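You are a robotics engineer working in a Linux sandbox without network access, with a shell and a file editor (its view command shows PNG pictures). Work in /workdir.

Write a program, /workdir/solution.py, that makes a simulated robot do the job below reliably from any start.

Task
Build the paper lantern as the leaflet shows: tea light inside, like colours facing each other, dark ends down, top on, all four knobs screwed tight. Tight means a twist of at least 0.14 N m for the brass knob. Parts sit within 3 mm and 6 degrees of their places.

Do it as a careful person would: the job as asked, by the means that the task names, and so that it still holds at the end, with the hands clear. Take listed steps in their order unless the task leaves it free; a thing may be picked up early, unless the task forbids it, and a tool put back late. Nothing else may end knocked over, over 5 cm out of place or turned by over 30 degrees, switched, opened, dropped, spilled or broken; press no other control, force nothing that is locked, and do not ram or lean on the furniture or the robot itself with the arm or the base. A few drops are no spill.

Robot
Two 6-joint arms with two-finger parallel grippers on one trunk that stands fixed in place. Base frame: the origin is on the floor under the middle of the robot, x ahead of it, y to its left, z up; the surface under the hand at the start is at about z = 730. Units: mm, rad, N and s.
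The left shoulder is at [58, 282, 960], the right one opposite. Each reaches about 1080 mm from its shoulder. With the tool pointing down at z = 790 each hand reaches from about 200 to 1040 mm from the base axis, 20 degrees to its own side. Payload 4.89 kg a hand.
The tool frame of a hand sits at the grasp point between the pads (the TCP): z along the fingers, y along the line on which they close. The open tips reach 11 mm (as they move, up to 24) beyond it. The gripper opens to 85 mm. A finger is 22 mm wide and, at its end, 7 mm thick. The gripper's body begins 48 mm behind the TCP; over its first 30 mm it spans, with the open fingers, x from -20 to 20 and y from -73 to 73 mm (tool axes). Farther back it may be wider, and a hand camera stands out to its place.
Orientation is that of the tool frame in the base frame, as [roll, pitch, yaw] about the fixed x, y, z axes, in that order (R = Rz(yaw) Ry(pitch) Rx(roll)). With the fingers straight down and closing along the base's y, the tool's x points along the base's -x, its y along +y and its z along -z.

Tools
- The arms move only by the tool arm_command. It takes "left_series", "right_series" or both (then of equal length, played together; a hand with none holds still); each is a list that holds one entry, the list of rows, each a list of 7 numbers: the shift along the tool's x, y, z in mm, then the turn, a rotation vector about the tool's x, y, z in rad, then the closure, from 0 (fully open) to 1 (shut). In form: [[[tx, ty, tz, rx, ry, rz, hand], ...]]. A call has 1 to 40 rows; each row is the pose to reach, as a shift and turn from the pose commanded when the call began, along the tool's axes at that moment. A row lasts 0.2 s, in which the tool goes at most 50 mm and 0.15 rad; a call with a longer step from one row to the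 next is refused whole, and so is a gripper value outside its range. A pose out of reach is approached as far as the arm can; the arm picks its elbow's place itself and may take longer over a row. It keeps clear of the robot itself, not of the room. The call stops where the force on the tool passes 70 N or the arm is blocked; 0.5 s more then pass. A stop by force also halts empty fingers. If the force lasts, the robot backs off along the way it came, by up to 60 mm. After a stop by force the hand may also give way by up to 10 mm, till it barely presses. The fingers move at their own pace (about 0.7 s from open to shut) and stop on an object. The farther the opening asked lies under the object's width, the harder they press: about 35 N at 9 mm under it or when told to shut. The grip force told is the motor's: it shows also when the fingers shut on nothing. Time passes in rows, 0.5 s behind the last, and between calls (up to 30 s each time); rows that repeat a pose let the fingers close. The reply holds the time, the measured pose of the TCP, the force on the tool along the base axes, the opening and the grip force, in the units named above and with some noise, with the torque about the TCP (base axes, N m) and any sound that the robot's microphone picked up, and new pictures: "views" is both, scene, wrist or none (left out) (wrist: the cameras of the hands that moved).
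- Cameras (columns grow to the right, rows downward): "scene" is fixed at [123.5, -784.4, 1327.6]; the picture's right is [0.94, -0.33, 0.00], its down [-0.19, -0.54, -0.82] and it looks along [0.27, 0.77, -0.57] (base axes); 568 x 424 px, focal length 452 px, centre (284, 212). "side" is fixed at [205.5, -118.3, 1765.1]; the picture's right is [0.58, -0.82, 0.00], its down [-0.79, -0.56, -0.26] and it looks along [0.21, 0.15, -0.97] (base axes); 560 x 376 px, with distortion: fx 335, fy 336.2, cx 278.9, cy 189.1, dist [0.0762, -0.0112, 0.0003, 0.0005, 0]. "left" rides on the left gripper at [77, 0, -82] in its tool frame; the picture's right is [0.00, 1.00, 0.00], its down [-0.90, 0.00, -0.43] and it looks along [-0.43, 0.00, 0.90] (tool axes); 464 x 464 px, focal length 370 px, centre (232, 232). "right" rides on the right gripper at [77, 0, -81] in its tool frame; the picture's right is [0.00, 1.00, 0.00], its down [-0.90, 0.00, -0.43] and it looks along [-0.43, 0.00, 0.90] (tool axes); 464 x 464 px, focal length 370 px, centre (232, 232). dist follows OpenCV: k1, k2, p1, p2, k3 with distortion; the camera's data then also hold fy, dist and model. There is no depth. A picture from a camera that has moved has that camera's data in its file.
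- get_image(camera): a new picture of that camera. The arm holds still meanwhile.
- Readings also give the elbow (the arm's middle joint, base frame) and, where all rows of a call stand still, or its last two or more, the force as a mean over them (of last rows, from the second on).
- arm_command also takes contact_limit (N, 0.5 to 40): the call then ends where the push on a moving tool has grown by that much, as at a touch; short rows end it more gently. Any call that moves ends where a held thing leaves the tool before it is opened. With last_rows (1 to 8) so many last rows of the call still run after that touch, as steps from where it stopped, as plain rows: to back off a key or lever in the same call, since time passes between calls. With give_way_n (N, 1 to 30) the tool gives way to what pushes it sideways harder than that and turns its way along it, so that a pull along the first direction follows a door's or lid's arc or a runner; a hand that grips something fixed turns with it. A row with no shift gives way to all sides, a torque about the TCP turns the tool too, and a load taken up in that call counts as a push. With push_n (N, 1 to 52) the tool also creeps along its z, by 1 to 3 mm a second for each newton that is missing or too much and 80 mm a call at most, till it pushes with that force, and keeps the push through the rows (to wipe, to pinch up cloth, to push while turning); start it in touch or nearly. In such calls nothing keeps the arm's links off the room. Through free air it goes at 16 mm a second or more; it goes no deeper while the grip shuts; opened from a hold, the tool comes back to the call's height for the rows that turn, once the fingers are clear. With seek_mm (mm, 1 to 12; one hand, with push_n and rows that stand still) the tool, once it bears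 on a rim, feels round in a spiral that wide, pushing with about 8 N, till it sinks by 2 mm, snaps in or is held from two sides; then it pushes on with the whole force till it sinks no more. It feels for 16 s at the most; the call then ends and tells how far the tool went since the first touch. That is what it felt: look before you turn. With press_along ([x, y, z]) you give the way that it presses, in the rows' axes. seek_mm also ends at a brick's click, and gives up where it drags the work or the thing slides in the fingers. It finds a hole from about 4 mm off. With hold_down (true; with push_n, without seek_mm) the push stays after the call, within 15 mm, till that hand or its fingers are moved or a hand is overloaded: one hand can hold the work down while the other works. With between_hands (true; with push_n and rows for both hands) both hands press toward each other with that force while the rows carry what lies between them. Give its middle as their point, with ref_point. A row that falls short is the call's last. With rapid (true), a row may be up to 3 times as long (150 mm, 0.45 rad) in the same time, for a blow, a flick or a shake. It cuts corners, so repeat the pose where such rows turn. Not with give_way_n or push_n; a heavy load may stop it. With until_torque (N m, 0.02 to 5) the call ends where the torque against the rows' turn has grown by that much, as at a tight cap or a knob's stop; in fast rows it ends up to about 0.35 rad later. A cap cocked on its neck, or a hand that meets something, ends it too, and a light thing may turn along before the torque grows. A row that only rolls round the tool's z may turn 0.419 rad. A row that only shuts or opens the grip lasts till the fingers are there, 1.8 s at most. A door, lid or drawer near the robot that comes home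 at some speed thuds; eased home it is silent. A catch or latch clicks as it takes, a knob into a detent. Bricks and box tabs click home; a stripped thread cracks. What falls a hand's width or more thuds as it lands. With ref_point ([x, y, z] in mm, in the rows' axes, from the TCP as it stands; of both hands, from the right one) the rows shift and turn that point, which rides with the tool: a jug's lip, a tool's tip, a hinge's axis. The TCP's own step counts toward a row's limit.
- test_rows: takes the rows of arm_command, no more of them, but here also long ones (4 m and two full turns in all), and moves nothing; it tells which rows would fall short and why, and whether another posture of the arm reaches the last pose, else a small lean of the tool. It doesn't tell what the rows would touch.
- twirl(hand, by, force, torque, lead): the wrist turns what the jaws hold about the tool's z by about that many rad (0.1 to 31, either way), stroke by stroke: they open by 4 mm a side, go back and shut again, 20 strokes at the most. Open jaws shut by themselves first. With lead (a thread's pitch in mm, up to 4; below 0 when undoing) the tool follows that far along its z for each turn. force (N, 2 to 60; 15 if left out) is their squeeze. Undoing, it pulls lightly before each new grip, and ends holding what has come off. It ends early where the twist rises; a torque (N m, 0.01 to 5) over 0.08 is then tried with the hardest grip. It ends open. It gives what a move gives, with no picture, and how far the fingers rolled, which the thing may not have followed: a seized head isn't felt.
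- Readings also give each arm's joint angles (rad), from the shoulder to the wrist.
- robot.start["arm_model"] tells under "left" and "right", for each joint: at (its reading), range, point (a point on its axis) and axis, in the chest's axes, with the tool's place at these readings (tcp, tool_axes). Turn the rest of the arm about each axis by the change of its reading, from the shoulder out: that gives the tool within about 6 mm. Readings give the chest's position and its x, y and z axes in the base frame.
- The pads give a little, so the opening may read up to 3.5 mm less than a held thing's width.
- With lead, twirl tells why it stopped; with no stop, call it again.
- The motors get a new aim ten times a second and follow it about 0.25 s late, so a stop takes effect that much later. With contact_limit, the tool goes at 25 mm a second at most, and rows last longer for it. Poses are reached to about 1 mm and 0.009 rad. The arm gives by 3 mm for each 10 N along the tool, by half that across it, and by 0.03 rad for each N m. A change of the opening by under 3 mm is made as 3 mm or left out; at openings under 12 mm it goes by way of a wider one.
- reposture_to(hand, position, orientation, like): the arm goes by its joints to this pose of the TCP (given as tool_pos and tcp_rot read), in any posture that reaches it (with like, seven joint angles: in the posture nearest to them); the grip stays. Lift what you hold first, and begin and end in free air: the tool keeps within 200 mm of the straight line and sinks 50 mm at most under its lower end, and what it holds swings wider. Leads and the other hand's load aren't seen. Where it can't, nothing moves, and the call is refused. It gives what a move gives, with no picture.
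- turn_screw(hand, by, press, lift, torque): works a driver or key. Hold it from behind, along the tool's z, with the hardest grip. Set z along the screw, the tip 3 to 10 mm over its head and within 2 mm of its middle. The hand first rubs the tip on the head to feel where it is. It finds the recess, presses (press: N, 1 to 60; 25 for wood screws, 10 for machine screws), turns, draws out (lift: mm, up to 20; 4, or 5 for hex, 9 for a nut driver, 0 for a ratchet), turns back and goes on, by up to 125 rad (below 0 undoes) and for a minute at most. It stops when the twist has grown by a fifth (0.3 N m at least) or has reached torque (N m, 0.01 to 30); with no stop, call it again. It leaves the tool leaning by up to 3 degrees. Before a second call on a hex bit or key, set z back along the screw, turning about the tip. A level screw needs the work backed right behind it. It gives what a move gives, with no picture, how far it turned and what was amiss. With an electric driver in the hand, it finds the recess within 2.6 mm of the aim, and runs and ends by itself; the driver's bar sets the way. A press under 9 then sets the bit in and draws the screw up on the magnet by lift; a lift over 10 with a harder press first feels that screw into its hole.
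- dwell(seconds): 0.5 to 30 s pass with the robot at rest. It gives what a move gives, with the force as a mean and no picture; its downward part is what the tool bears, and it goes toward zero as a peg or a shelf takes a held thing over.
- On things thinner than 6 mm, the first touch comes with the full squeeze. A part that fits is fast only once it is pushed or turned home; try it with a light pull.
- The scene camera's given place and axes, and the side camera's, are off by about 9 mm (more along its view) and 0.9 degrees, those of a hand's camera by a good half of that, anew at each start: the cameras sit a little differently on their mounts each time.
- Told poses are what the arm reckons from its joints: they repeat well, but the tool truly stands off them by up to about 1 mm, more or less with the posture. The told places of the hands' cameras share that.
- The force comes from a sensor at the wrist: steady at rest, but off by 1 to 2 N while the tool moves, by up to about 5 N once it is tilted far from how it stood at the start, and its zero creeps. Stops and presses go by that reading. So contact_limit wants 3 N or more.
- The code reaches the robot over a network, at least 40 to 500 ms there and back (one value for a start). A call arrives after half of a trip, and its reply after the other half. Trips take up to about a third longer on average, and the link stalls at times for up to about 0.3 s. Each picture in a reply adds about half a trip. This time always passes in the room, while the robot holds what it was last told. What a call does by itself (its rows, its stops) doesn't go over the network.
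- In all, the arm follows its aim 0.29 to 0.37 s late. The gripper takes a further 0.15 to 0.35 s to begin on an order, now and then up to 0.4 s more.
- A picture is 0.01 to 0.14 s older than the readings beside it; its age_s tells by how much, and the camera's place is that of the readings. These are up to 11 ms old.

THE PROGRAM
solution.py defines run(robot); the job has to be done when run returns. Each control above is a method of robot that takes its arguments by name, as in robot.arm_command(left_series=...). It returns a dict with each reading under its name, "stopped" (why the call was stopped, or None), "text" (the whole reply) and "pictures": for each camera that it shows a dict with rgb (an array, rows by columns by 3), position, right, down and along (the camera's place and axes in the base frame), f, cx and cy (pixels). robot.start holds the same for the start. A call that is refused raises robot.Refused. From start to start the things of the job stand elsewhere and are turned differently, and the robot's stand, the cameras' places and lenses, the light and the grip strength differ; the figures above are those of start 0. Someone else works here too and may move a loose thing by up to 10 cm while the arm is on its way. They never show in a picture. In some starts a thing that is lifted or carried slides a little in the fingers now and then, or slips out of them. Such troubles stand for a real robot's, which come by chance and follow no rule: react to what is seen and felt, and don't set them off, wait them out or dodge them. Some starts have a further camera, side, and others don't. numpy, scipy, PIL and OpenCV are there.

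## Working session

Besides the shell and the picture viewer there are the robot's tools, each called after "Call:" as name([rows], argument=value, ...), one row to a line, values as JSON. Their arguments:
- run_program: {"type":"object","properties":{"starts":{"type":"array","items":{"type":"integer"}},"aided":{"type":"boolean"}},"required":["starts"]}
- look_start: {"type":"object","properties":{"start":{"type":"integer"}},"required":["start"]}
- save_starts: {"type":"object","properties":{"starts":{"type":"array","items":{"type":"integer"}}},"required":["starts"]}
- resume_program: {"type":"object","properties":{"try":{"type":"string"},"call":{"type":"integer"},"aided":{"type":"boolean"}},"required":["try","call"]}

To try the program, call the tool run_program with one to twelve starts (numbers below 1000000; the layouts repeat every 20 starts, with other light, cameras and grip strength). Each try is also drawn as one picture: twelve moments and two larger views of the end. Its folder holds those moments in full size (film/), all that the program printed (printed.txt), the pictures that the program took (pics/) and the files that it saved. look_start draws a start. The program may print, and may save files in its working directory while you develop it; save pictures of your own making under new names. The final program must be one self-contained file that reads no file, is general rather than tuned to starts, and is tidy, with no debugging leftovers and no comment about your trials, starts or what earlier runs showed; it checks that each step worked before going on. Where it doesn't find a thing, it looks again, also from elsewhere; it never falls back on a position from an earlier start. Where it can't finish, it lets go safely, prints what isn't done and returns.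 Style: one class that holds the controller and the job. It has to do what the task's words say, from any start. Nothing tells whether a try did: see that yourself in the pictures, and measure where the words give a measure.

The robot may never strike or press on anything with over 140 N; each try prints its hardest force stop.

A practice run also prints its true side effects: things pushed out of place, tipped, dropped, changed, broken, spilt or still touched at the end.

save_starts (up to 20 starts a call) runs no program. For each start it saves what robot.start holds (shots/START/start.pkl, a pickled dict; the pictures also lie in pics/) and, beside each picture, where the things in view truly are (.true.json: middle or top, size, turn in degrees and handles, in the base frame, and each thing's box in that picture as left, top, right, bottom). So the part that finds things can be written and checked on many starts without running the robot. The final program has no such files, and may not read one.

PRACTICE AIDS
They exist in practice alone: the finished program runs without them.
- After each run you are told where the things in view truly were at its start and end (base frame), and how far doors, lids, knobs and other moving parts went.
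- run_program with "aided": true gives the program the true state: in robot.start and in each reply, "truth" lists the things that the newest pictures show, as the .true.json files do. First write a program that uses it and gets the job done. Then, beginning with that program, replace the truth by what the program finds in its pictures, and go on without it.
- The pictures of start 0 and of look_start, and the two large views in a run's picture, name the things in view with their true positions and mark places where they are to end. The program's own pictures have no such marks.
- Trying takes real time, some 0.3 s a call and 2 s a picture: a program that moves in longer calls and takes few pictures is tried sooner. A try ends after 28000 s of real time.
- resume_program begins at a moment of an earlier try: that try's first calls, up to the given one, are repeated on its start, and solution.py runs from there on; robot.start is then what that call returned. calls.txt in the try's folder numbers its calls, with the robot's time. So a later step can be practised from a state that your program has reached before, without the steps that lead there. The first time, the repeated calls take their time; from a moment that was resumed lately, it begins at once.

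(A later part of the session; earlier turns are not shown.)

```bash
cd /workdir && cat src/d_vision.py src/e_things.py
```

```text
# -------------------------------------------------------------------------------------- vision

# Brightness and two colour differences; colour counts more, since shadows hardly change it.
OPPONENT = np.array([[0.3, 0.5, 0.2], [1.2, -1.2, 0.0], [0.45, 0.45, -0.9]], np.float32)


def camera_pose(picture):
    frame = shift(*picture["position"])
    axes = np.column_stack([picture["right"], picture["down"], picture["along"]])
    frame[:3, :3] = Rotation.from_matrix(axes).as_matrix()
    return frame


def make_shot(picture, tool, opening, mount):
    """A hand camera's picture with its pose and the blocks of the fingers in front of it."""
    rgb = np.asarray(picture["rgb"], np.float32)
    return Record(rgb=rgb, image=cv2.GaussianBlur(rgb @ OPPONENT.T, (0, 0), 0.6), tool=tool, camera=tool @ mount,
                  f=picture["f"], centre=np.array([picture["cx"], picture["cy"]]) - 0.5,
                  screens=[(tool, finger_blocks(opening))])


def project(shot, points):
    local = apply(inverse(shot.camera), points)
    return shot.centre + shot.f * local[..., :2] / np.maximum(local[..., 2:], 1.0)


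def on_plane(shot, pixels, z):
    """Where the rays through these pixels meet the level plane at height z."""
    flat = (np.asarray(pixels, float) - shot.centre) / shot.f
    rays = np.concatenate([flat, np.ones_like(flat[..., :1])], -1) @ shot.camera[:3, :3].T
    eye = shot.camera[:3, 3]
    return eye + rays * (z - eye[2]) / np.minimum(rays[..., 2:], -1e-3)


def sample(image, pixels):
    grid = np.asarray(pixels, np.float32)
    flat = grid.reshape(-1, grid.shape[-2], 2)
    values = cv2.remap(image, flat, None, cv2.INTER_LINEAR, borderMode=cv2.BORDER_REPLICATE)
    return values.reshape(grid.shape[:-1] + image.shape[2:])


def hidden(eye, points, screens):
    """Which points have a block between them and the eye."""
    result = np.zeros(len(points), bool)
    for frame, blocks in screens:
        into = inverse(frame)
        start = apply(into, eye)
        rays = apply(into, points) - start
        reach = 1 - 0.3 / length(rays)
        rays[np.abs(rays) < 1e-9] = 1e-9
        a, b = (blocks[:, :1] + 0.1 - start) / rays, (blocks[:, 1:] - 0.1 - start) / rays
        enter, leave = np.minimum(a, b).max(2), np.maximum(a, b).min(2)
        result |= np.any((enter < leave) & (enter < reach) & (leave > 0), axis=0)
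    return result


def visible(shot, points, screens=(), border=4):
    """Which points lie in the picture with no block between them and the camera."""
    pixels = project(shot, points)
    size = np.array(shot.rgb.shape[1::-1])
    seen = np.all((pixels > border) & (pixels < size - 1 - border), axis=1)
    seen &= apply(inverse(shot.camera), points)[:, 2] > 20
    return seen & ~hidden(shot.camera[:3, 3], points, [*shot.screens, *screens])


def outline(shot, frame, hull, step=4.0):
    """Points, about step pixels apart, on the outline of a convex shape, in the shape's frame."""
    pixels = project(shot, apply(frame, hull)).astype(np.float32)
    order = cv2.convexHull(pixels, returnPoints=False).ravel()
    order = np.append(order, order[0])
    run = np.concatenate([[0], np.cumsum(length(np.diff(pixels[order], axis=0)))])
    places = np.linspace(0, run[-1], int(np.clip(run[-1] / step, 16, 120)), endpoint=False)
    side = np.clip(np.searchsorted(run, places, "right") - 1, 0, len(order) - 2)
    part = (places - run[side]) / np.maximum(run[side + 1] - run[side], 1e-6)
    a, b = hull[order[side]], hull[order[side + 1]]
    return np.hstack([a + part[:, None] * (b - a), unit(b - a)])


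def edges_in_view(shot, part, frame, screens=()):
    """The part's sharp edges and the outline of its convex pieces, where nothing hides them."""
    rims = [outline(shot, frame, hull) for hull in part.hulls]
    shapes = [project(shot, apply(frame, rim[:, :3])).astype(np.float32) for rim in rims]
    for k, (rim, shape) in enumerate(zip(rims, shapes)):
        others = shapes[:k] + shapes[k + 1:]
        rims[k] = rim[[all(cv2.pointPolygonTest(other, pixel, False) < 0 for other in others)
                       for pixel in shape.tolist()]]
    edges = np.vstack([part.edges, *rims])
    return edges[visible(shot, apply(frame, edges[:, :3]), [*solids_of(part, frame), *screens])]


def match_edges(shot, part, frame, reach, screens=()):
    """For each model edge point in view, the picture edge that lies within reach pixels of it."""
    edges = edges_in_view(shot, part, frame, screens)
    points = apply(frame, edges[:, :3])
    pixels = project(shot, points)
    along = unit(project(shot, points + 0.2 * edges[:, 3:] @ frame[:3, :3].T) - pixels)
    across = along[:, ::-1] * (1, -1)
    if not len(edges):
        return Record(points=points, pixels=pixels, across=across, weight=np.zeros(0), offset=np.zeros(0))
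    steps = np.arange(-np.ceil(reach) - 1.5, np.ceil(reach) + 1.6, 0.5)
    line = pixels[:, None] + steps[None, :, None] * across[:, None]
    profile = sum(sample(shot.image, line + k * along[:, None]) for k in (-1.2, 0, 1.2)) / 3
    slope = length(profile[:, 2:] - profile[:, :-2]) / (profile[:, :, 0].mean(1, keepdims=True) + 25)
    left, middle, right = slope[:, :-2], slope[:, 1:-1], slope[:, 2:]
    places = steps[2:-2] + 0.25 * (right - left) / np.maximum(2 * middle - left - right, 1e-6)
    strength = np.where((middle >= left) & (middle > right), middle, 0)
    best = np.argmax(np.sqrt(strength) * np.exp(-np.minimum(places / reach, 9) ** 2), axis=1)
    rows = np.arange(len(edges))
    weight = np.clip((strength[rows, best] - 0.02) / 0.04, 0, 1)
    offset = np.where(weight > 0, places[rows, best], 0)
    return Record(points=edges[:, :3], pixels=pixels + offset[:, None] * across, across=across,
                  weight=weight, offset=offset)


def misfit(shot, frame, match):
    return np.sum((project(shot, apply(frame, match.points)) - match.pixels) * match.across, axis=1)


def adjust(scene, spread, reach=6.0):
    """Fits parameters to the pictures' edges, by reweighted least squares from coarse to fine.

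    scene(values) lists (shot, part, frame, screens); spread is each value's expected size.
    Gives the values, the share of the model's edges that were met, their number and the covariance.
    """
    spread = np.asarray(spread, float)
    values = np.zeros(len(spread))
    normal = np.eye(len(spread))
    reaches = [r for r in (12.0, 8.0, 5.5, 3.5) if r <= reach * 1.1] + [2.5, 1.8, 1.5]
    for now in reaches:
        matches = [match_edges(*view[:3], now, view[3]) for view in scene(values * spread)]
        weight = np.concatenate([match.weight for match in matches])

        def errors(at):
            return np.concatenate([misfit(view[0], view[2], match)
                                   for view, match in zip(scene(at * spread), matches)])

        error = errors(values)
        slopes = np.column_stack([(errors(values + 1e-3 * way) - error) / 1e-3 for way in np.eye(len(spread))])
        step = np.zeros(len(spread))
        for width in (now, now / 2, now / 3, now / 4):
            trust = weight / (1 + ((error + slopes @ step) / width) ** 2) ** 2
            normal = slopes.T @ (slopes * trust[:, None]) + np.eye(len(spread))
            step = -np.linalg.solve(normal, slopes.T @ (trust * error) + values)
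        values += step
    met = np.sum(weight * (np.abs(errors(values)) < 0.9))
    return Record(values=values * spread, support=met / max(len(weight), 1), count=met,
                  sigma=np.sqrt(np.diag(np.linalg.inv(normal))) * spread)


def fit(shots, part, frame, spread, reach=6.0, screens=(), pivot=0.0):
    """Refines a part's pose. spread says how far it may be off along its own axes, and about them
    at the height pivot."""
    spread = np.asarray(spread, float)
    free = np.flatnonzero(spread)

    def moved(values):
        change = np.zeros(6)
        change[free] = values
        return frame @ shift(z=pivot) @ pose(change[:3], change[3:]) @ shift(z=-pivot)

    result = adjust(lambda values: [(shot, part, moved(values), screens) for shot in shots], spread[free], reach)
    result.frame = moved(result.values)
    return result


def level_grid(middle, half, cell, z):
    """Points of a square level grid, as rows (y) by columns (x) by 3."""
    steps = np.arange(-round(half / cell), round(half / cell) + 1) * cell
    x, y = np.meshgrid(middle[0] + steps, middle[1] + steps)
    return np.stack([x, y, np.full_like(x, z)], -1)


def edge_directions(image, faint):
    """Edge strength (0 to 1) and doubled direction of the slope, as complex numbers."""
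    scale = 8 * (cv2.blur(image[..., 0], (7, 7)) + 25)[..., None]
    slope = cv2.Sobel(image, cv2.CV_32F, 1, 0) / scale + 1j * cv2.Sobel(image, cv2.CV_32F, 0, 1) / scale
    field = (slope ** 2).sum(-1)
    return (field / (np.abs(field) + faint ** 2)).astype(np.complex64)


def edge_field(shot, grid):
    """The edge directions of the picture laid on a grid."""
    pixels = project(shot, grid)
    inside = np.all((pixels > 2) & (pixels < np.array(shot.rgb.shape[1::-1]) - 3), axis=-1)
    return edge_directions(cv2.GaussianBlur(sample(shot.image, pixels), (0, 0), 0.6), 0.035) * inside


def search(shot, part, z, middle, radius, yaw=0.0, swing=np.pi, count=4):
    """The likeliest level poses of a part at height z, within radius of middle and swing of yaw."""
    size = length(part.marks[:, :2]).max()
    cell = max(length(shot.camera[:3, 3] - (*middle[:2], z + part.marks[:, 2].max())) / shot.f, size / 70, 0.5)
    heights = np.round(part.marks[:, 2] / 2) * 2
    levels = np.unique(heights)
    grid = level_grid(middle, radius + size + 3 * cell, cell, z)
    shape = (fft.next_fast_len(len(grid)),) * 2
    spectra = [fft.fft2(edge_field(shot, grid + (0, 0, level)), shape) for level in levels]
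    swing = min(swing, part.period / 2)
    turns = max(1, int(np.ceil(swing * size / cell)))
    best, best_yaw = np.full(grid.shape[:2], -1.0), np.zeros(grid.shape[:2])
    for angle in yaw + (2 * np.arange(turns) + 1 - turns) * swing / turns:
        turn = spin(z=angle)
        cells = np.round(apply(turn, part.marks[:, :3])[:, :2] / cell).astype(int)
        ways = apply(turn, part.marks[:, 3:])
        normals = -(ways[:, 0] + 1j * ways[:, 1]) ** 2
        total = 0
        for level, spectrum in zip(levels, spectra):
            on = heights == level
            stamp = np.zeros(shape, np.complex64)
            np.add.at(stamp, (cells[on, 1], cells[on, 0]), normals[on])
            total = total + spectrum * fft.fft2(stamp).conj()
        score = fft.ifft2(total).real[:len(grid), :len(grid)] / len(cells)
        best_yaw[score > best] = angle
        best = np.maximum(best, score)
    best[length(grid[..., :2] - middle[:2]) > radius] = -1
    found = []
    while len(found) < count and best.max() > 0.12:
        at = np.unravel_index(best.argmax(), best.shape)
        found.append(Record(frame=upright(*grid[at], best_yaw[at]), score=best[at]))
        best[length(grid - grid[at]) < max(3 * cell, size / 12)] = -1
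    return found


def find(shot, part, z, middle, radius, yaw=0.0, swing=np.pi, screens=(), count=4):
    """Searches for a part that stands level at height z and fits it; the best candidates first."""
    fits = [fit([shot], part, hit.frame, [3, 3, 0.3, 0, 0, 0.05 * (part.period > 0)], 3.5, screens)
            for hit in search(shot, part, z, middle, radius, yaw, swing, count)]
    return sorted(fits, key=lambda result: -result.count)


def find_base(shot, middle, radius, yaw=0.0, swing=np.pi):
    """The base as a camera that isn't calibrated yet sees it: at another height, and tilted."""
    spread = [3, 3, 6, 0.015, 0.015, 0.05]
    fits = [fit([shot], BASE, hit.frame, spread, 5.5)
            for rise in (-12, 0, 12) for hit in search(shot, BASE, TABLE_HEIGHT + rise, middle, radius, yaw, swing, 2)]
    best = max(fits, key=lambda result: result.count, default=None)
    best = best and fit([shot], BASE, best.frame, spread, 3.5)
    return best.frame if best and best.support > 0.7 and best.count > 150 else None


def recast(shot, mount_fix):
    return Record(**{**vars(shot), "camera": shot.camera @ mount_fix})


def solve_mount(shots, frames):
    """The camera's true place on its mount, from the base's apparent poses in several shots.
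    Gives the correction to the camera's pose, the base's pose and each shot's support."""
    relative = [inverse(shot.camera) @ frame for shot, frame in zip(shots, frames)]
    start = upright(*np.median([frame[:3, 3] for frame in frames], axis=0), yaw_of(frames[0]))

    def unpack(values):
        return pose(values[:3], values[3:6]), start @ upright(*values[6:])

    def errors(values):
        fix, base = unpack(values)
        gaps = [inverse(base) @ shot.camera @ fix @ seen for shot, seen in zip(shots, relative)]
        return np.concatenate([*(np.append(gap[:3, 3], 150 * turn_of(gap)) for gap in gaps),
                               values[:3] / 20, values[3:6] * 20])

    rough = least_squares(errors, np.zeros(10), loss="soft_l1", f_scale=0.5).x

    def scene(values):
        fix, base = unpack(rough + values)
        return [(recast(shot, fix), BASE, base, ()) for shot in shots]

    fix, base = unpack(rough + adjust(scene, [3, 3, 3, 0.01, 0.01, 0.01, 3, 3, 3, 0.01], 3.5).values)
    return fix, base, [support(recast(shot, fix), BASE, base) for shot in shots]


def support(shot, part, frame, screens=()):
    """The share of a part's edges in view that the picture shows where they should be."""
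    match = match_edges(shot, part, frame, 1.5, screens)
    return np.sum(match.weight * (np.abs(match.offset) < 1.0)) / max(len(match.weight), 1)



# ------------------------------------------------------------------------- recognising the parts

def brass_spots(shot, z):
    """Where, at height z, the picture shows patches of brass with the size and shape of a knob."""
    rgb = cv2.GaussianBlur(shot.rgb, (0, 0), 0.8)
    grey = rgb[np.ptp(rgb, axis=2) < 0.25 * rgb.max(axis=2)]
    red, green, blue = np.moveaxis(rgb / unit(np.median(grey, axis=0)), 2, 0)
    light = red + green + blue + 20
    yellow = (np.minimum(red, green) - blue) / light
    rows, columns = np.indices(light.shape)
    _, _, stats, seeds = cv2.connectedComponentsWithStats((yellow > 0.16).astype(np.uint8))
    spots = []
    for seed, area in zip(seeds[1:], stats[1:, cv2.CC_STAT_AREA]):
        size = KNOB.width * shot.f / apply(inverse(shot.camera), on_plane(shot, seed, z))[2]
        if not 0.08 < area / size ** 2 < 1.6:
            continue
        away = np.hypot(columns - seed[0], rows - seed[1]) / size
        ring = (away > 0.9) & (away < 1.3)
        metal = (yellow > np.median(yellow[ring]) / 2 + 0.1) | (light > 1.45 * np.median(light[ring]))
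        metal = cv2.morphologyEx((metal & (away < 1.1)).astype(np.uint8), cv2.MORPH_CLOSE, np.ones((3, 3)))
        contours = cv2.findContours(metal, cv2.RETR_EXTERNAL, cv2.CHAIN_APPROX_SIMPLE)[0]
        if contours:
            middle, sides, _ = cv2.minAreaRect(max(contours, key=lambda c: cv2.pointPolygonTest(c, seed, True)))
            spot = on_plane(shot, middle, z)
            if min(sides) > 0.6 * size and max(sides) < 1.6 * size and all(length(spot - s) > 8 for s in spots):
                spots.append(spot)
    return spots


def crossing(shots, points):
    """The point that is nearest to the rays from each shot's camera through its point."""
    eyes = [shot.camera[:3, 3] for shot in shots]
    across = [np.eye(3) - np.outer(way, way) for way in unit(np.subtract(points, eyes))]
    pull = 1e-3 * np.eye(3)
    return np.linalg.solve(sum(across) + pull, sum(a @ eye for a, eye in zip(across, eyes)) + pull @ points[0])


def flute_score(shot, frame):
    """How well the grain of a picture runs along the flutes of a knob in this pose."""
    outward, _, ways, points = np.moveaxis((frame @ KNOB.flutes)[:, :3], 2, 0)
    facing = np.sum(outward * unit(shot.camera[:3, 3] - points), axis=1)
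    pixels = project(shot, points)
    along = unit(project(shot, points + 0.2 * ways) - pixels)
    over, down = ((sample(shot.image, pixels + way) - sample(shot.image, pixels - way))[:, 0] ** 2
                  for way in (along[:, ::-1] * (1, -1), along))
    faint = (0.025 * (sample(shot.image, pixels)[:, 0] + 25)) ** 2
    return np.sum((facing > 0.4) * facing * (over - down) / (over + down + faint)) / (0.25 * len(points))


def dark_foot(shot, part, frame):
    """How much more the middle of a part's foot shows something dark than that of its head: a bore, a flame."""
    patch, score = level_grid((0, 0), part.width / 7, 1, 0).reshape(-1, 3), 0.0
    for end, sign in ((frame, 1), (turned_over(part, frame), -1)):
        if end[:3, 2] @ unit(shot.camera[:3, 3] - end[:3, 3]) < -0.25:
            shades = sample(shot.image, project(shot, apply(end, patch)))[:, 0]
            score += sign * (part.shade - shades.min() / np.percentile(shades, 75))
    return score


def knob_pose(shots, middle, screens):
    """The pose of the knob that several close pictures show near middle, on whichever face it rests."""
    def likeness(frame, bore=0):
        return np.mean([flute_score(shot, frame) + bore * dark_foot(shot, KNOB, frame) for shot in shots])

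    spots = [min(brass_spots(shot, middle[2]), key=lambda spot: length(spot - middle), default=None) for shot in shots]
    seen = [(shot, spot) for shot, spot in zip(shots, spots) if spot is not None and length(spot - middle) < 20]
    if len(seen) > 1:
        middle = crossing(*zip(*seen))
    frames = [shift(*middle) @ spin(y=tilt) @ shift(z=-KNOB.waist) for tilt in (0, np.pi)]
    for tilt in KNOB.resting_tilts:
        turned = [shift(*middle) @ spin(z=k * np.pi / 24) @ spin(y=tilt) @ shift(z=-KNOB.waist) for k in range(48)]
        turned.sort(key=lambda frame: -likeness(frame))
        frames += [turned[0], next(frame for frame in turned if frame[:2, 2] @ turned[0][:2, 2] < 0)]
    fits = [settle(shots, KNOB, frame, screens) for frame in frames]
    return max(fits, key=lambda result: result.support + likeness(result.frame, 1)).frame


def colour_at(shot, points, screens=()):
    """The median colour of those of the points that are in view."""
    seen = points[visible(shot, points, screens)]
    return np.median(sample(shot.rgb, project(shot, seen)), axis=0) if len(seen) else np.full(3, np.nan)


def panel_tint(shot, frame, screens):
    """How much greener than blue a panel's face is: more for orange than for pink."""
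    side = 1.3 * np.sign(apply(inverse(frame), shot.camera[:3, 3])[1])
    face = [(x, side, z) for x in range(-36, 37, 6) for z in range(50, 99, 6)]
    red, green, blue = colour_at(shot, apply(frame, face), screens)
    return (green - blue) / red


def panel_offsets(shot, frame):
    """How far an upright held panel is off along its head, or else downward, by where its bright head ends."""
    places = np.arange(-60, -30, 0.1)
    line = project(shot, apply(frame, [[(x, y, PANEL_HEIGHT) for x in places] for y in (-0.4, 0, 0.4)]))
    light = cv2.GaussianBlur(sample(shot.image, line)[..., 0].mean(0)[None], (0, 0), 2)[0]
    end = places[5 + np.argmax(light[10:] - light[:-10])]
    eye = apply(inverse(frame), shot.camera[:3, 3])
    return end + 44, (end + 44) * (PANEL_HEIGHT - eye[2]) / (end - eye[0])


def along_ray(shot, part, frame, rise):
    """The pose that is higher by rise, and in which the part's head stays in its place in the picture."""
    ray = apply(frame, (0, 0, part.height)) - shot.camera[:3, 3]
    return shift(*(ray * rise / ray[2])) @ frame


def settle(shots, part, frame, screens=()):
    """Fits a loose part that stands or lies about as in frame."""
    if part is KNOB and not stands(frame):
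        return fit(shots, part, frame, [1, 1, 1, 0.06, 0.04, 0], 3.5, screens, part.waist)
    if not stands(frame):
        return fit(shots, part, frame, [2, 2, 2, 0.04, 0.04, 0.1 * (part.period > 0)], 5.5, screens, part.height / 2)
    if part.name == PANEL.name:
        rack = [(frame, np.array([block(55, 20, 0, RACK_HEIGHT - BOARD_HEIGHT)]))]
        return fit(shots, part, frame, [2, 2, 0.1, 0.02, 0, 0.03], 5.5, [*rack, *screens], part.height)
    return fit(shots, part, frame, [3, 3, 1, 0, 0, 0.05 * (part.period > 0)], 8, screens)


def examine(shots, part, frame, screens=()):
    """A loose part's pose from several pictures, given how it looked in the first one."""
    rises = (0, BOARD_HEIGHT, -BOARD_HEIGHT) if stands(frame) and part is not PANEL else (0,)
    fits = [settle(shots, part, along_ray(shots[0], part, frame, rise), screens) for rise in rises]
    return max(fits, key=lambda result: result.support + 0.1 * (result is fits[0]))
```

```bash
cd /workdir && cat src/f_hunt.py src/g_plan.py
```

```text
# ------------------------------------------------------------------------ finding a fallen part

def render(shot, table, boxes):
    """For each pixel, the depth of what is known to be there, its number (0 for the table, then the
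    boxes) and the axis of the face that shows."""
    eye = shot.camera[:3, 3]
    pixels = np.stack(np.indices(shot.rgb.shape[:2])[::-1], -1)
    rays = np.dstack([(pixels - shot.centre) / shot.f, np.ones(pixels.shape[:2])]) @ shot.camera[:3, :3].T
    depth = (table - eye[2]) / np.minimum(rays[..., 2], -1e-3)
    number, face = np.zeros((2, *depth.shape), np.float32)
    for k, (frame, bounds) in enumerate(boxes, 1):
        corners = project(shot, apply(frame, list(product(*bounds.T))))[:, ::-1].clip(0, depth.shape).astype(int)
        area = tuple(slice(low, high + 1) for low, high in zip(corners.min(0), corners.max(0)))
        ends = (bounds - apply(inverse(frame), eye))[:, None, None] / (rays[area] @ frame[:3, :3] + 1e-9)
        enter, leave = ends.min(0).max(-1), ends.max(0).min(-1)
        hit = (enter < leave) & (leave > 0) & (enter < depth[area])
        depth[area][hit], number[area][hit], face[area][hit] = enter[hit], k, ends.min(0).argmax(-1)[hit]
    return depth, number, face


def evidence(shot, table, solids):
    """What a picture shows besides the known solids: its other edges, and how strange each pixel of a
    plain surface looks, from -1 to 1."""
    boxes = [(frame, bounds) for frame, blocks in [*shot.screens, *solids] for bounds in blocks]
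    depth, number, face = render(shot, table, boxes)
    seams = cv2.morphologyEx(3 * number + face, cv2.MORPH_GRADIENT, np.ones((6, 6))) > 0
    edges = edge_directions(shot.image, 0.05) * ~seams
    light = shot.image[..., 0] + 15
    hue = shot.image[..., 1:] / light[..., None]
    grain = cv2.GaussianBlur(np.abs(edges), (0, 0), 2)
    strange = np.zeros(light.shape)
    for k in np.unique(number).astype(int):
        own = (number == k) & ~seams
        if own.any() and (k == 0 or 30 < np.ptp(boxes[k - 1][1], axis=0)[:2].min() < 300):
            usual = np.median(hue[own & (hue[..., 0] <= np.median(hue[own][:, 0]))], axis=0)
            signs = [(length(hue[own] - usual) - 0.12) / 0.15, (grain[own] - 0.2) / 0.2,
                     (light[own] / np.percentile(light[own], 80) - 1.15) / 0.2]
            strange[own] = 2 * np.max(signs, axis=0).clip(0, 1) - 1
    return Record(shot=shot, depth=np.float32(depth), maps=np.float32(np.dstack([strange, edges.real, edges.imag])))


def read_off(view, maps, local):
    """The maps' values at points in the camera's frame; zero where a known thing hides them."""
    pixels = np.float32(view.shot.centre + view.shot.f * local[..., :2] / local[..., 2:])
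    values = cv2.remap(np.dstack([maps, view.depth]), pixels, None, cv2.INTER_NEAREST)
    return np.moveaxis(values[..., :3], 2, 0) * (local[..., 2] < values[..., 3] + 3)


def facets(part, count=90):
    """About count points on a part's blocks, with outward normals as long as each one's share of the surface."""
    sizes = np.ptp(part.solids[0][1], axis=1)
    area, rows = 2 * np.sum(sizes * np.roll(sizes, 1, axis=1)), []
    for (low, high), axis, side in product(part.solids[0][1], range(3), (0, 1)):
        counts = np.where(np.arange(3) == axis, 1, np.ceil((high - low) * np.sqrt(count / area))).astype(int)
        shares = (np.indices(counts).reshape(3, -1).T + 0.5) / counts
        shares[:, axis] = side
        normal = np.eye(3)[axis] * (2 * side - 1) * np.prod((high - low) / counts) / (high - low)[axis] / area
        rows.append(np.hstack([low + shares * (high - low), np.tile(normal, (len(shares), 1))]))
    return np.vstack(rows)


def likelihood(views, part, frames, blur):
    """How well each of many poses of a part covers what is strange and runs along the other edges."""
    faces = facets(part)
    rows = np.float32(np.vstack([faces, part.edges[::len(part.edges) // 70 + 1]]))
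    total = 0
    for view in views:
        local = np.float32(inverse(view.shot.camera) @ frames)[:, :3].swapaxes(1, 2)
        points, ways = rows[:, :3] @ local[:, :3] + local[:, 3:], rows[:, 3:] @ local[:, :3]
        strange, real, imaginary = read_off(view, cv2.GaussianBlur(view.maps, (0, 0), blur), points)
        facing = np.maximum(-np.einsum("nki,nki->nk", ways, points) / points[..., 2], 0)
        u, v = (ways[..., k] - points[..., k] * ways[..., 2] / points[..., 2] for k in (0, 1))
        along = (real * (v * v - u * u) - imaginary * 2 * u * v) / (u * u + v * v + 1e-3)
        total += 4 * (facing * strange)[:, :len(faces)].sum(1) + np.hypot(1, blur / 1.5) * along[:, len(faces):].mean(1)
    return total / len(views)


def likely_poses(views, part, table, near, radius):
    """Unlike poses in which a part may lie near a place, the likeliest first: a swarm climbs the likelihood."""
    random, middle = np.random.default_rng(int(views[0].depth.sum())), shift(z=part.height / 2)
    corners = apply(inverse(middle), skin(part.solids, 200))
    levers = np.array([length(np.delete(corners, k, axis=1)).max() for k in range(3)])

    def stirred(frames, size):
        steps = random.normal(0, size, (len(frames), 6)) * (random.random((len(frames), 6)) < 0.6)
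        frames = frames.copy()
        frames[:, :3, :3] = frames[:, :3, :3] @ Rotation.from_rotvec(steps[:, 3:] / levers).as_matrix()
        frames[:, :3, 3] += steps[:, :3]
        frames[:, 2, 3] = np.maximum(frames[:, 2, 3], table - np.min(frames[:, 2, :3] @ corners.T, axis=1))
        return frames

    def unlike(frames, scores, cell, count):
        order = np.argsort(-scores)
        cells = np.round(np.hstack([frames[order, :3, 3], np.abs(frames[order, :3, 2]) * 36]) / cell)
        return order[np.sort(np.unique(cells, axis=0, return_index=True)[1])[:count]]

    grid = np.vstack([level_grid(near, radius, 8, table + z) for z in range(4, 190, 8)])
    odds = np.exp(8 * np.mean([read_off(view, cv2.blur(view.maps, (9, 9)), apply(inverse(view.shot.camera), grid))[0]
                               for view in views], axis=0)).ravel()
    frames = np.tile(np.eye(4), (12000, 1, 1))
    frames[:, :3, 3] = random.choice(grid.reshape(-1, 3), len(frames), p=odds / odds.sum())
    quaternions = random.normal(size=(len(frames), 4))
    quaternions[::4, :2] = 0  # every fourth pose starts upright
    frames[:, :3, :3] = Rotation.from_quat(quaternions).as_matrix()
    frames = stirred(frames, levers.max() / 4)
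    for blur, count, rounds in ((6, 1500, 15), (4, 600, 20), (2.5, 250, 30), (1.2, 100, 40)):
        scores = likelihood(views, part, frames @ inverse(middle), blur)
        kept = unlike(frames, scores, 12, count)
        frames, scores = frames[kept], scores[kept]
        for _ in range(rounds):
            tried = stirred(frames, 1.3 * blur)
            rated = likelihood(views, part, tried @ inverse(middle), blur)
            frames[rated > scores], scores = tried[rated > scores], np.maximum(rated, scores)
    return frames[unlike(frames, scores, 6, 10)] @ inverse(middle)


def paleness(shot, frame, screens):
    """How much paler a picture shows a panel toward its head, weighted by how much of it shows."""
    side = 1.3 * np.sign(apply(inverse(frame), shot.camera[:3, 3])[1])
    face = np.array([(x, side, z) for x in range(-38, 39, 4) for z in range(6, 99, 4)])
    face = face[visible(shot, apply(frame, face), screens)]
    if len(face) < 20:
        return 0.0
    red, green, _ = sample(shot.rgb, project(shot, apply(frame, face))).T
    facing = abs(frame[:3, 1] @ unit(shot.camera[:3, 3] - frame[:3, 3]))
    return facing * np.sum((face[:, 2] - face[:, 2].mean()) * green / (red + 1)) / 1000


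def head_first(shots, part, frame, screens):
    """The pose or the one turned over, whichever puts the part's head where the pictures show it."""
    def signs(frame):
        if part is PANEL:
            return sum(paleness(shot, frame, screens) for shot in shots)
        return -sum(dark_foot(shot, part, frame) for shot in shots) if part is LIGHT else frame[2, 2]

    return frame if part is TOP else max(frame, turned_over(part, frame), key=signs)


def find_fallen(shots, part, table, before, solids):
    """The fit of a part that lies anyhow among the known solids, within 200 mm of its pose before."""
    def refined(frame):
        return fit(shots, part, frame, [3, 3, 3, 0.06, 0.06, 0.15 * (part.period > 0)], 8, solids, part.height / 2)

    def merit(result):
        return likelihood(views, part, result.frame[None], 1.2)[0] + 2 * result.support

    views = [evidence(shot, table, solids) for shot in shots]
    frames = [before, *likely_poses(views, part, table, middle_of(part, before), 200)]
    fits = sorted(map(refined, frames), key=merit)[-3:]
    best = max([*fits, *(refined(result.frame) for result in fits)], key=merit)
    best.frame, best.merit = head_first(shots, part, best.frame, solids), merit(best)
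    return best


def find_again(shots, part, frame, screens):
    """The pose of a large thing that may have been moved on the table; the old one if it doesn't show."""
    shot = max(shots, key=lambda shot: len(edges_in_view(shot, part, frame)))
    hits = search(shot, part, frame[2, 3], frame[:3, 3], 120, yaw_of(frame), 0.5, 2)
    fits = [fit(shots, part, guess, [3, 3, 0, 0, 0, 0.04], 5.5, screens) for guess in [frame, *(h.frame for h in hits)]]
    best = max(fits, key=lambda result: result.count)
    return best.frame if best.support > 0.55 and best.count > 150 else frame


def table_front(shot, lantern):
    """The x of the table's front edge: the first long line before the lantern. It is nearer if none shows."""
    grid = level_grid(lantern[:2, 3] - (200, 0), 90, 2, lantern[2, 3])
    strength = cv2.dilate(edge_field(shot, grid).real.copy(), np.ones((1, 5))).mean(axis=0)
    lines = grid[0, :-5][strength[:-5] > 0.6, 0]
    return lines.max() if len(lines) else grid[0, -1, 0]


# -------------------------------------------------------------------------- ways to take a part

SPARE = 18.0
PINCH_OPENING, TIPPING_OPENING, WALL_GAP = PANEL.width + SPARE, 40.0, 6.0


def within_wrist(tool):
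    return tool[2, 2] < -0.6 and abs(hand_yaw(tool)) < 2.4


def strain(tool):
    """The cost of a tool pose for being far from straight down with the camera on the robot's side."""
    return 3 * (1 + tool[2, 2]) + abs(tool[2, 1]) + 0.13 * abs(hand_yaw(tool))


def rest_pose(part, held):
    """The tool's pose over the place on which a part stands, or else lies, that has this pose in the tool's frame."""
    if part is PANEL:
        frames = [shift(z=PANEL_SPANS[k % 2]) @ inverse(panel_edges(shift())[k]) for k in (0, 1, 3, 2)]
    else:
        frames = [shift(), *(shift(z=part.width / 2) @ spin(y=tilt) @ shift(z=-part.waist) for tilt in (1.57, -1.57))]
    return next((tool for tool in frames @ inverse(held) if tool[2, 2] < -0.65), None)


def next_grip(rest, held):
    """For a panel that stands on an edge: the grip on the middle of its head, or else on a corner nearer to it."""
    panel = rest @ held
    if stands(panel):
        return panel @ shift(z=PANEL.grip) @ spin(y=np.pi)
    side = 1 if panel[0, 2] > -0.5 else -1
    width, height = PANEL_SPANS[::1 if abs(panel[2, 2]) < 0.5 else -1]
    return shift(side * width / 2, 0, height) @ spin(y=side * np.pi / 4) @ shift(z=-14) @ spin(y=np.pi)


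def grasps(part, frame, ground):
    """Ways to take a part across its waist. A knob may also be taken anyhow, like a ball, to move it."""
    variants = [(frame, 0, False)]
    if part is POST:
        variants.append((turned_over(part, frame), 0, False))
    if part is KNOB:
        variants += [(shift(*middle_of(part, frame)) @ shift(z=-part.waist), aside, True) for aside in (0, -4, 4)]
    floor = max(ground, skin(solids_of(part, frame), 200)[:, 2].min() - 3 * (part is KNOB and not stands(frame)))
    rolls = np.arange(24) * np.pi / 12
    skews = np.abs(wrap(rolls, part.period)) if part.period else np.zeros(24)
    usable = skews < (0.55 if part is POST and not stands(frame) else 0.01)
    leans = [0] if part in (PANEL, TOP) else np.arange(-9, 10) * np.pi / 12
    for (place, aside, anyhow), (roll, skew), lean in product(variants, zip(rolls[usable], skews[usable]), leans):
        held = spin(y=np.pi - lean) @ shift(-aside, 0, -part.waist)
        tool, rest = place @ spin(z=roll) @ inverse(held), rest_pose(part, held)
        if within_wrist(tool):
            room = min(bite_room(tool, part.width, tool[2, 3] - floor), bite_room(rest, part.width, rest[2, 3]))
            detours = 3 if anyhow else 2 if abs(lean) > 0.9 else int(lean != 0)
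            cost = strain(tool) + 3 * detours + lean ** 2 / 4 + skew + abs(aside) / 8
            for bite in [room] * int(room > (-3 if part is POST else 0.5)) + [2.0] * int(room > 4 and part in (POST, KNOB)):
                yield Record(frame=place @ spin(z=roll), tool=tool @ setback(part, bite), direct=not detours,
                             cost=cost + 1.5 * (bite < room))


def pinches(frame, ground):
    """Ways to pinch an edge of a fallen panel. Where the hand can't get in line with the panel, one finger
    goes under the edge, and the panel turns with the fingers as they close."""
    corners = np.vstack([list(product(*bounds.T)) for bounds in hand_blocks(PINCH_OPENING)])
    for (k, edge), along, tilt, lean, turn, depth in product(
            enumerate(panel_edges(frame)), (0, -28, 28), (0, -0.3, 0.3, -0.6, 0.6), (0, -0.4, 0.4), (0, np.pi), (24, 12, 8)):
        hinge = edge @ shift(along) @ spin(x=tilt)
        tips = hinge @ shift(0, -7 * tilt, 0) @ spin(y=lean) @ shift(z=-depth) @ spin(z=turn) @ spin(y=np.pi)
        tool = tips @ shift(z=-tip_depth(PINCH_OPENING))
        if within_wrist(tool) and depth * abs(tilt) < 8 and apply(tool, corners)[:, 2].min() > ground:
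            cost = strain(tool) + 2 * abs(tilt) + abs(lean) + abs(along) / 80 - depth / 24 + 0.3 * min(k, 4 - k)
            yield Record(frame=hinge @ shift(-along) @ inverse(edge) @ frame, tool=tool, direct=False, cost=cost)


def presses(part, frame, turn):
    """Ways to put both finger tips on a part from above, the best first; to turn it, they have to be far apart."""
    points, found = skin(solids_of(part, frame), 4), []
    spots = list(product((0, -22, 22) if part is PANEL else [0], (0, -26, 26) if part in (PANEL, POST) else [0]))
    for opening, (x, z), yaw, lean in product((76, 50, 0), spots, np.arange(-9, 10) * np.pi / 12, (0, -0.45, 0.45)):
        heel = hand_down(*apply(frame, (x, 0, part.height / 2 + z)), yaw, lean)
        tips = apply(heel, [(0, side * (opening / 2 + 3.5), 0) for side in (-1, 1)])
        rises = [points[length(points[:, :2] - tip[:2]) < 4, 2].max(initial=-np.inf) - tip[2] for tip in tips]
        if min(rises) > -np.inf:
            tool = shift(z=max(rises)) @ heel @ shift(FINGER_HALF_WIDTH * np.sign(lean), 0, -tip_depth(opening))
            cost = strain(tool) + np.ptp(rises) / 4 + np.hypot(x, z) / 40 + abs(lean) + (0.1 + turn) * (76 - opening) / 20
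            found.append(Record(tool=tool, opening=opening, cost=cost))
    return sorted(found, key=lambda press: press.cost)


def tipping(span, side):
    """Tool poses that tip up a flat panel and bring the fingers round its edge, and the panel's move. They are
    given in a frame at the foot of a wall that the panel touches, with x pointing away from the wall.

    The narrow side of one finger lifts the edge by friction, pushing a little all the while. The other
    finger, now lower, takes the edge over, raises it, and turns its pad to it."""
    half, tip = TIPPING_OPENING / 2, tip_depth(TIPPING_OPENING)
    first, second = (-FINGER_HALF_WIDTH, side * (half + 4.5), -tip), (-FINGER_HALF_WIDTH, -side * half, 14 - tip)

    def hand(angle, push, y, yaw, roll, contact):
        place = shift(span * np.cos(angle) - push, side * y, span * np.sin(angle))
        return place @ spin(z=-side * yaw) @ spin(x=-side * roll) @ spin(y=np.pi) @ shift(*contact)

    heights = np.arange(0, 0.34 * span, 2.0)
    angles, pushes = np.arcsin(heights / span), PUSH0 + np.interp(heights, (0, 12, 36), (0, FEED1 * 12, FEED1 * 12 + FEED2 * 24))
    poses = [hand(angle, push, -half, YAW0 if z < 12 else 0.07, np.clip((z - ROLL0) / 60, 0, 0.33), first)
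             for angle, push, z in zip(angles, pushes, heights)]
    poses += [hand(angle, pushes[-1] + 0.5, half + 2, -0.07, 0.33 + 0.25 * (angle - angles[-1]), second)
              for angle in np.linspace(angles[-1], 0.8, 9)]
    poses += [hand(0.8 + 0.15 * share, pushes[-1] + 0.5, (half + 2) * (1 - share), share * np.pi / 2,
                   min(0.45 + 0.6 * share, 0.6), second) for share in np.linspace(0.1, 1, 10)]
    move = shift(-pushes[-1]) @ spin(y=0.45 - np.pi / 2)
    edge = move @ shift(span) @ spin(y=np.pi / 2) @ spin(z=-side * np.pi / 2)
    poses += [edge @ shift(0, -side * y, z) @ spin(y=np.pi) for y, z in ((half - 1, 6), (half - 1, -10), (0, -10))]
    return np.array(poses), move


PUSH0, FEED1, FEED2, YAW0, ROLL0 = 2.5, 0.4, 0.2, 0.07, 0.0


def slide_ways(frame, solids, front, back):
    """The ways in which a panel can be slid over the table from its pose, avoiding the solids as far as it can.
    Gives a function that tells the cost of the way to a level pose (x toward head or foot) and the way's moves."""
    cell, turns, middle = 5.0, 12, middle_of(PANEL, frame)
    level = frame[:3, 2] if abs(frame[2, 2]) < abs(frame[2, 0]) else np.cross(frame[:3, 0], (0, 0, 1))
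    start = upright(*middle[:2], 0, np.arctan2(level[1], level[0]))
    grid, lowest = level_grid(middle, 420, cell, 0), skin(solids_of(PANEL, frame), 200)[:, 2].min()
    blocked = np.float32((grid[..., 0] < front - 18) | (grid[..., 0] > back))
    for place, bounds in [(place, bounds) for place, blocks in solids for bounds in blocks]:
        corners = apply(place, list(product(*bounds.T)))
        hull = cv2.convexHull(np.int32((corners[:, :2] - grid[0, 0, :2]) / cell * 16))
        size = np.ptp(corners, axis=0)
        weight = 0.03 if corners[:, 2].max() < lowest + 3 else 8 if size[2] > 60 or size.max() < 40 else 1
        blocked = np.maximum(blocked, cv2.fillConvexPoly(0 * blocked, hull, weight, shift=4))
    costs = []
    for k in range(turns):
        local = apply(spin(z=-yaw_of(start) - k * np.pi / turns), level_grid((0, 0), 90, cell, 0))[..., :2]
        beyond = np.max(np.abs(local) - np.divide(PANEL_SPANS, 2), axis=-1)
        costs.append(1 + cv2.filter2D(blocked, -1, np.float32(np.exp(-np.maximum(beyond + 4, 0) / 3))).clip(0))
    costs, nodes = np.array(costs), np.arange(turns * blocked.size).reshape(turns, *blocked.shape)
    costs[:, [0, -1]] = costs[:, :, [0, -1]] = 1e6
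    steps = [(0, 0, 1), (0, 1, 0), (0, 1, 1), (0, 1, -1), (1, 0, 0)]
    weights = [(costs + np.roll(costs, step, (0, 1, 2))) * cell / 2 * length(np.multiply(step, (3, 1, 1)))
               for step in steps]
    ends = np.tile(nodes.ravel(), len(steps)), np.ravel([np.roll(nodes, step, (0, 1, 2)) for step in steps])
    origin = nodes[0, len(grid) // 2, len(grid) // 2]
    totals, before = dijkstra(sparse.csr_matrix((np.ravel(weights), ends)), False, origin, True)

    def way_to(goal):
        column, row = np.round((goal[:2, 3] - grid[0, 0, :2]) / cell).astype(int).clip(0, len(grid) - 1)
        chain = [nodes[round((yaw_of(goal) - yaw_of(start)) * turns / np.pi) % turns, row, column]]
        while chain[-1] != origin:
            chain.append(before[chain[-1]])
        ks, rows, columns = np.unravel_index(chain[::-1], nodes.shape)
        yaws = np.unwrap([*(yaw_of(start) + ks * np.pi / turns), yaw_of(goal)], period=np.pi)
        places = [*grid[rows, columns, :2], goal[:2, 3]]
        return totals[chain[0]], np.array([upright(*at, 0, yaw) for at, yaw in zip(places, yaws)]) @ inverse(start)

    return way_to


def wall_sites(frame, walls, way_to):
    """Places where a panel can lie flat before a side of one of the walls, with the ways there."""
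    for wall, k, span in product(walls, range(4), PANEL_SPANS):
        half = wall.part.solids[0][1][0, 1, :2]
        side = wall.frame @ spin(z=k * np.pi / 2) @ shift(half[k % 2])
        reach = half[1 - k % 2] - 35
        for along in np.clip([apply(inverse(side), middle_of(PANEL, frame))[1], 0, -30, 30], -reach, reach):
            foot = side @ shift(0, along)
            cost, moves = way_to(foot @ upright(WALL_GAP + span / 2, 0, 0, np.pi / 2 * (span != PANEL_HEIGHT)))
            yield Record(wall=(wall.part.name, k), foot=foot, span=span, moves=moves, cost=cost + 2 * abs(along))


def ways_out(part, frame, points):
    """Short straight slides that take a part away from the points, the best first."""
    ways = [np.array([shift(*(distance * way)) for distance in range(0, 46, 5)]) for way in circle(1, 0)[:, :3]]
    return sorted(ways, key=lambda moves: -sum(gap(move @ frame, part.solids[0][1], points) for move in moves[::3]))
```

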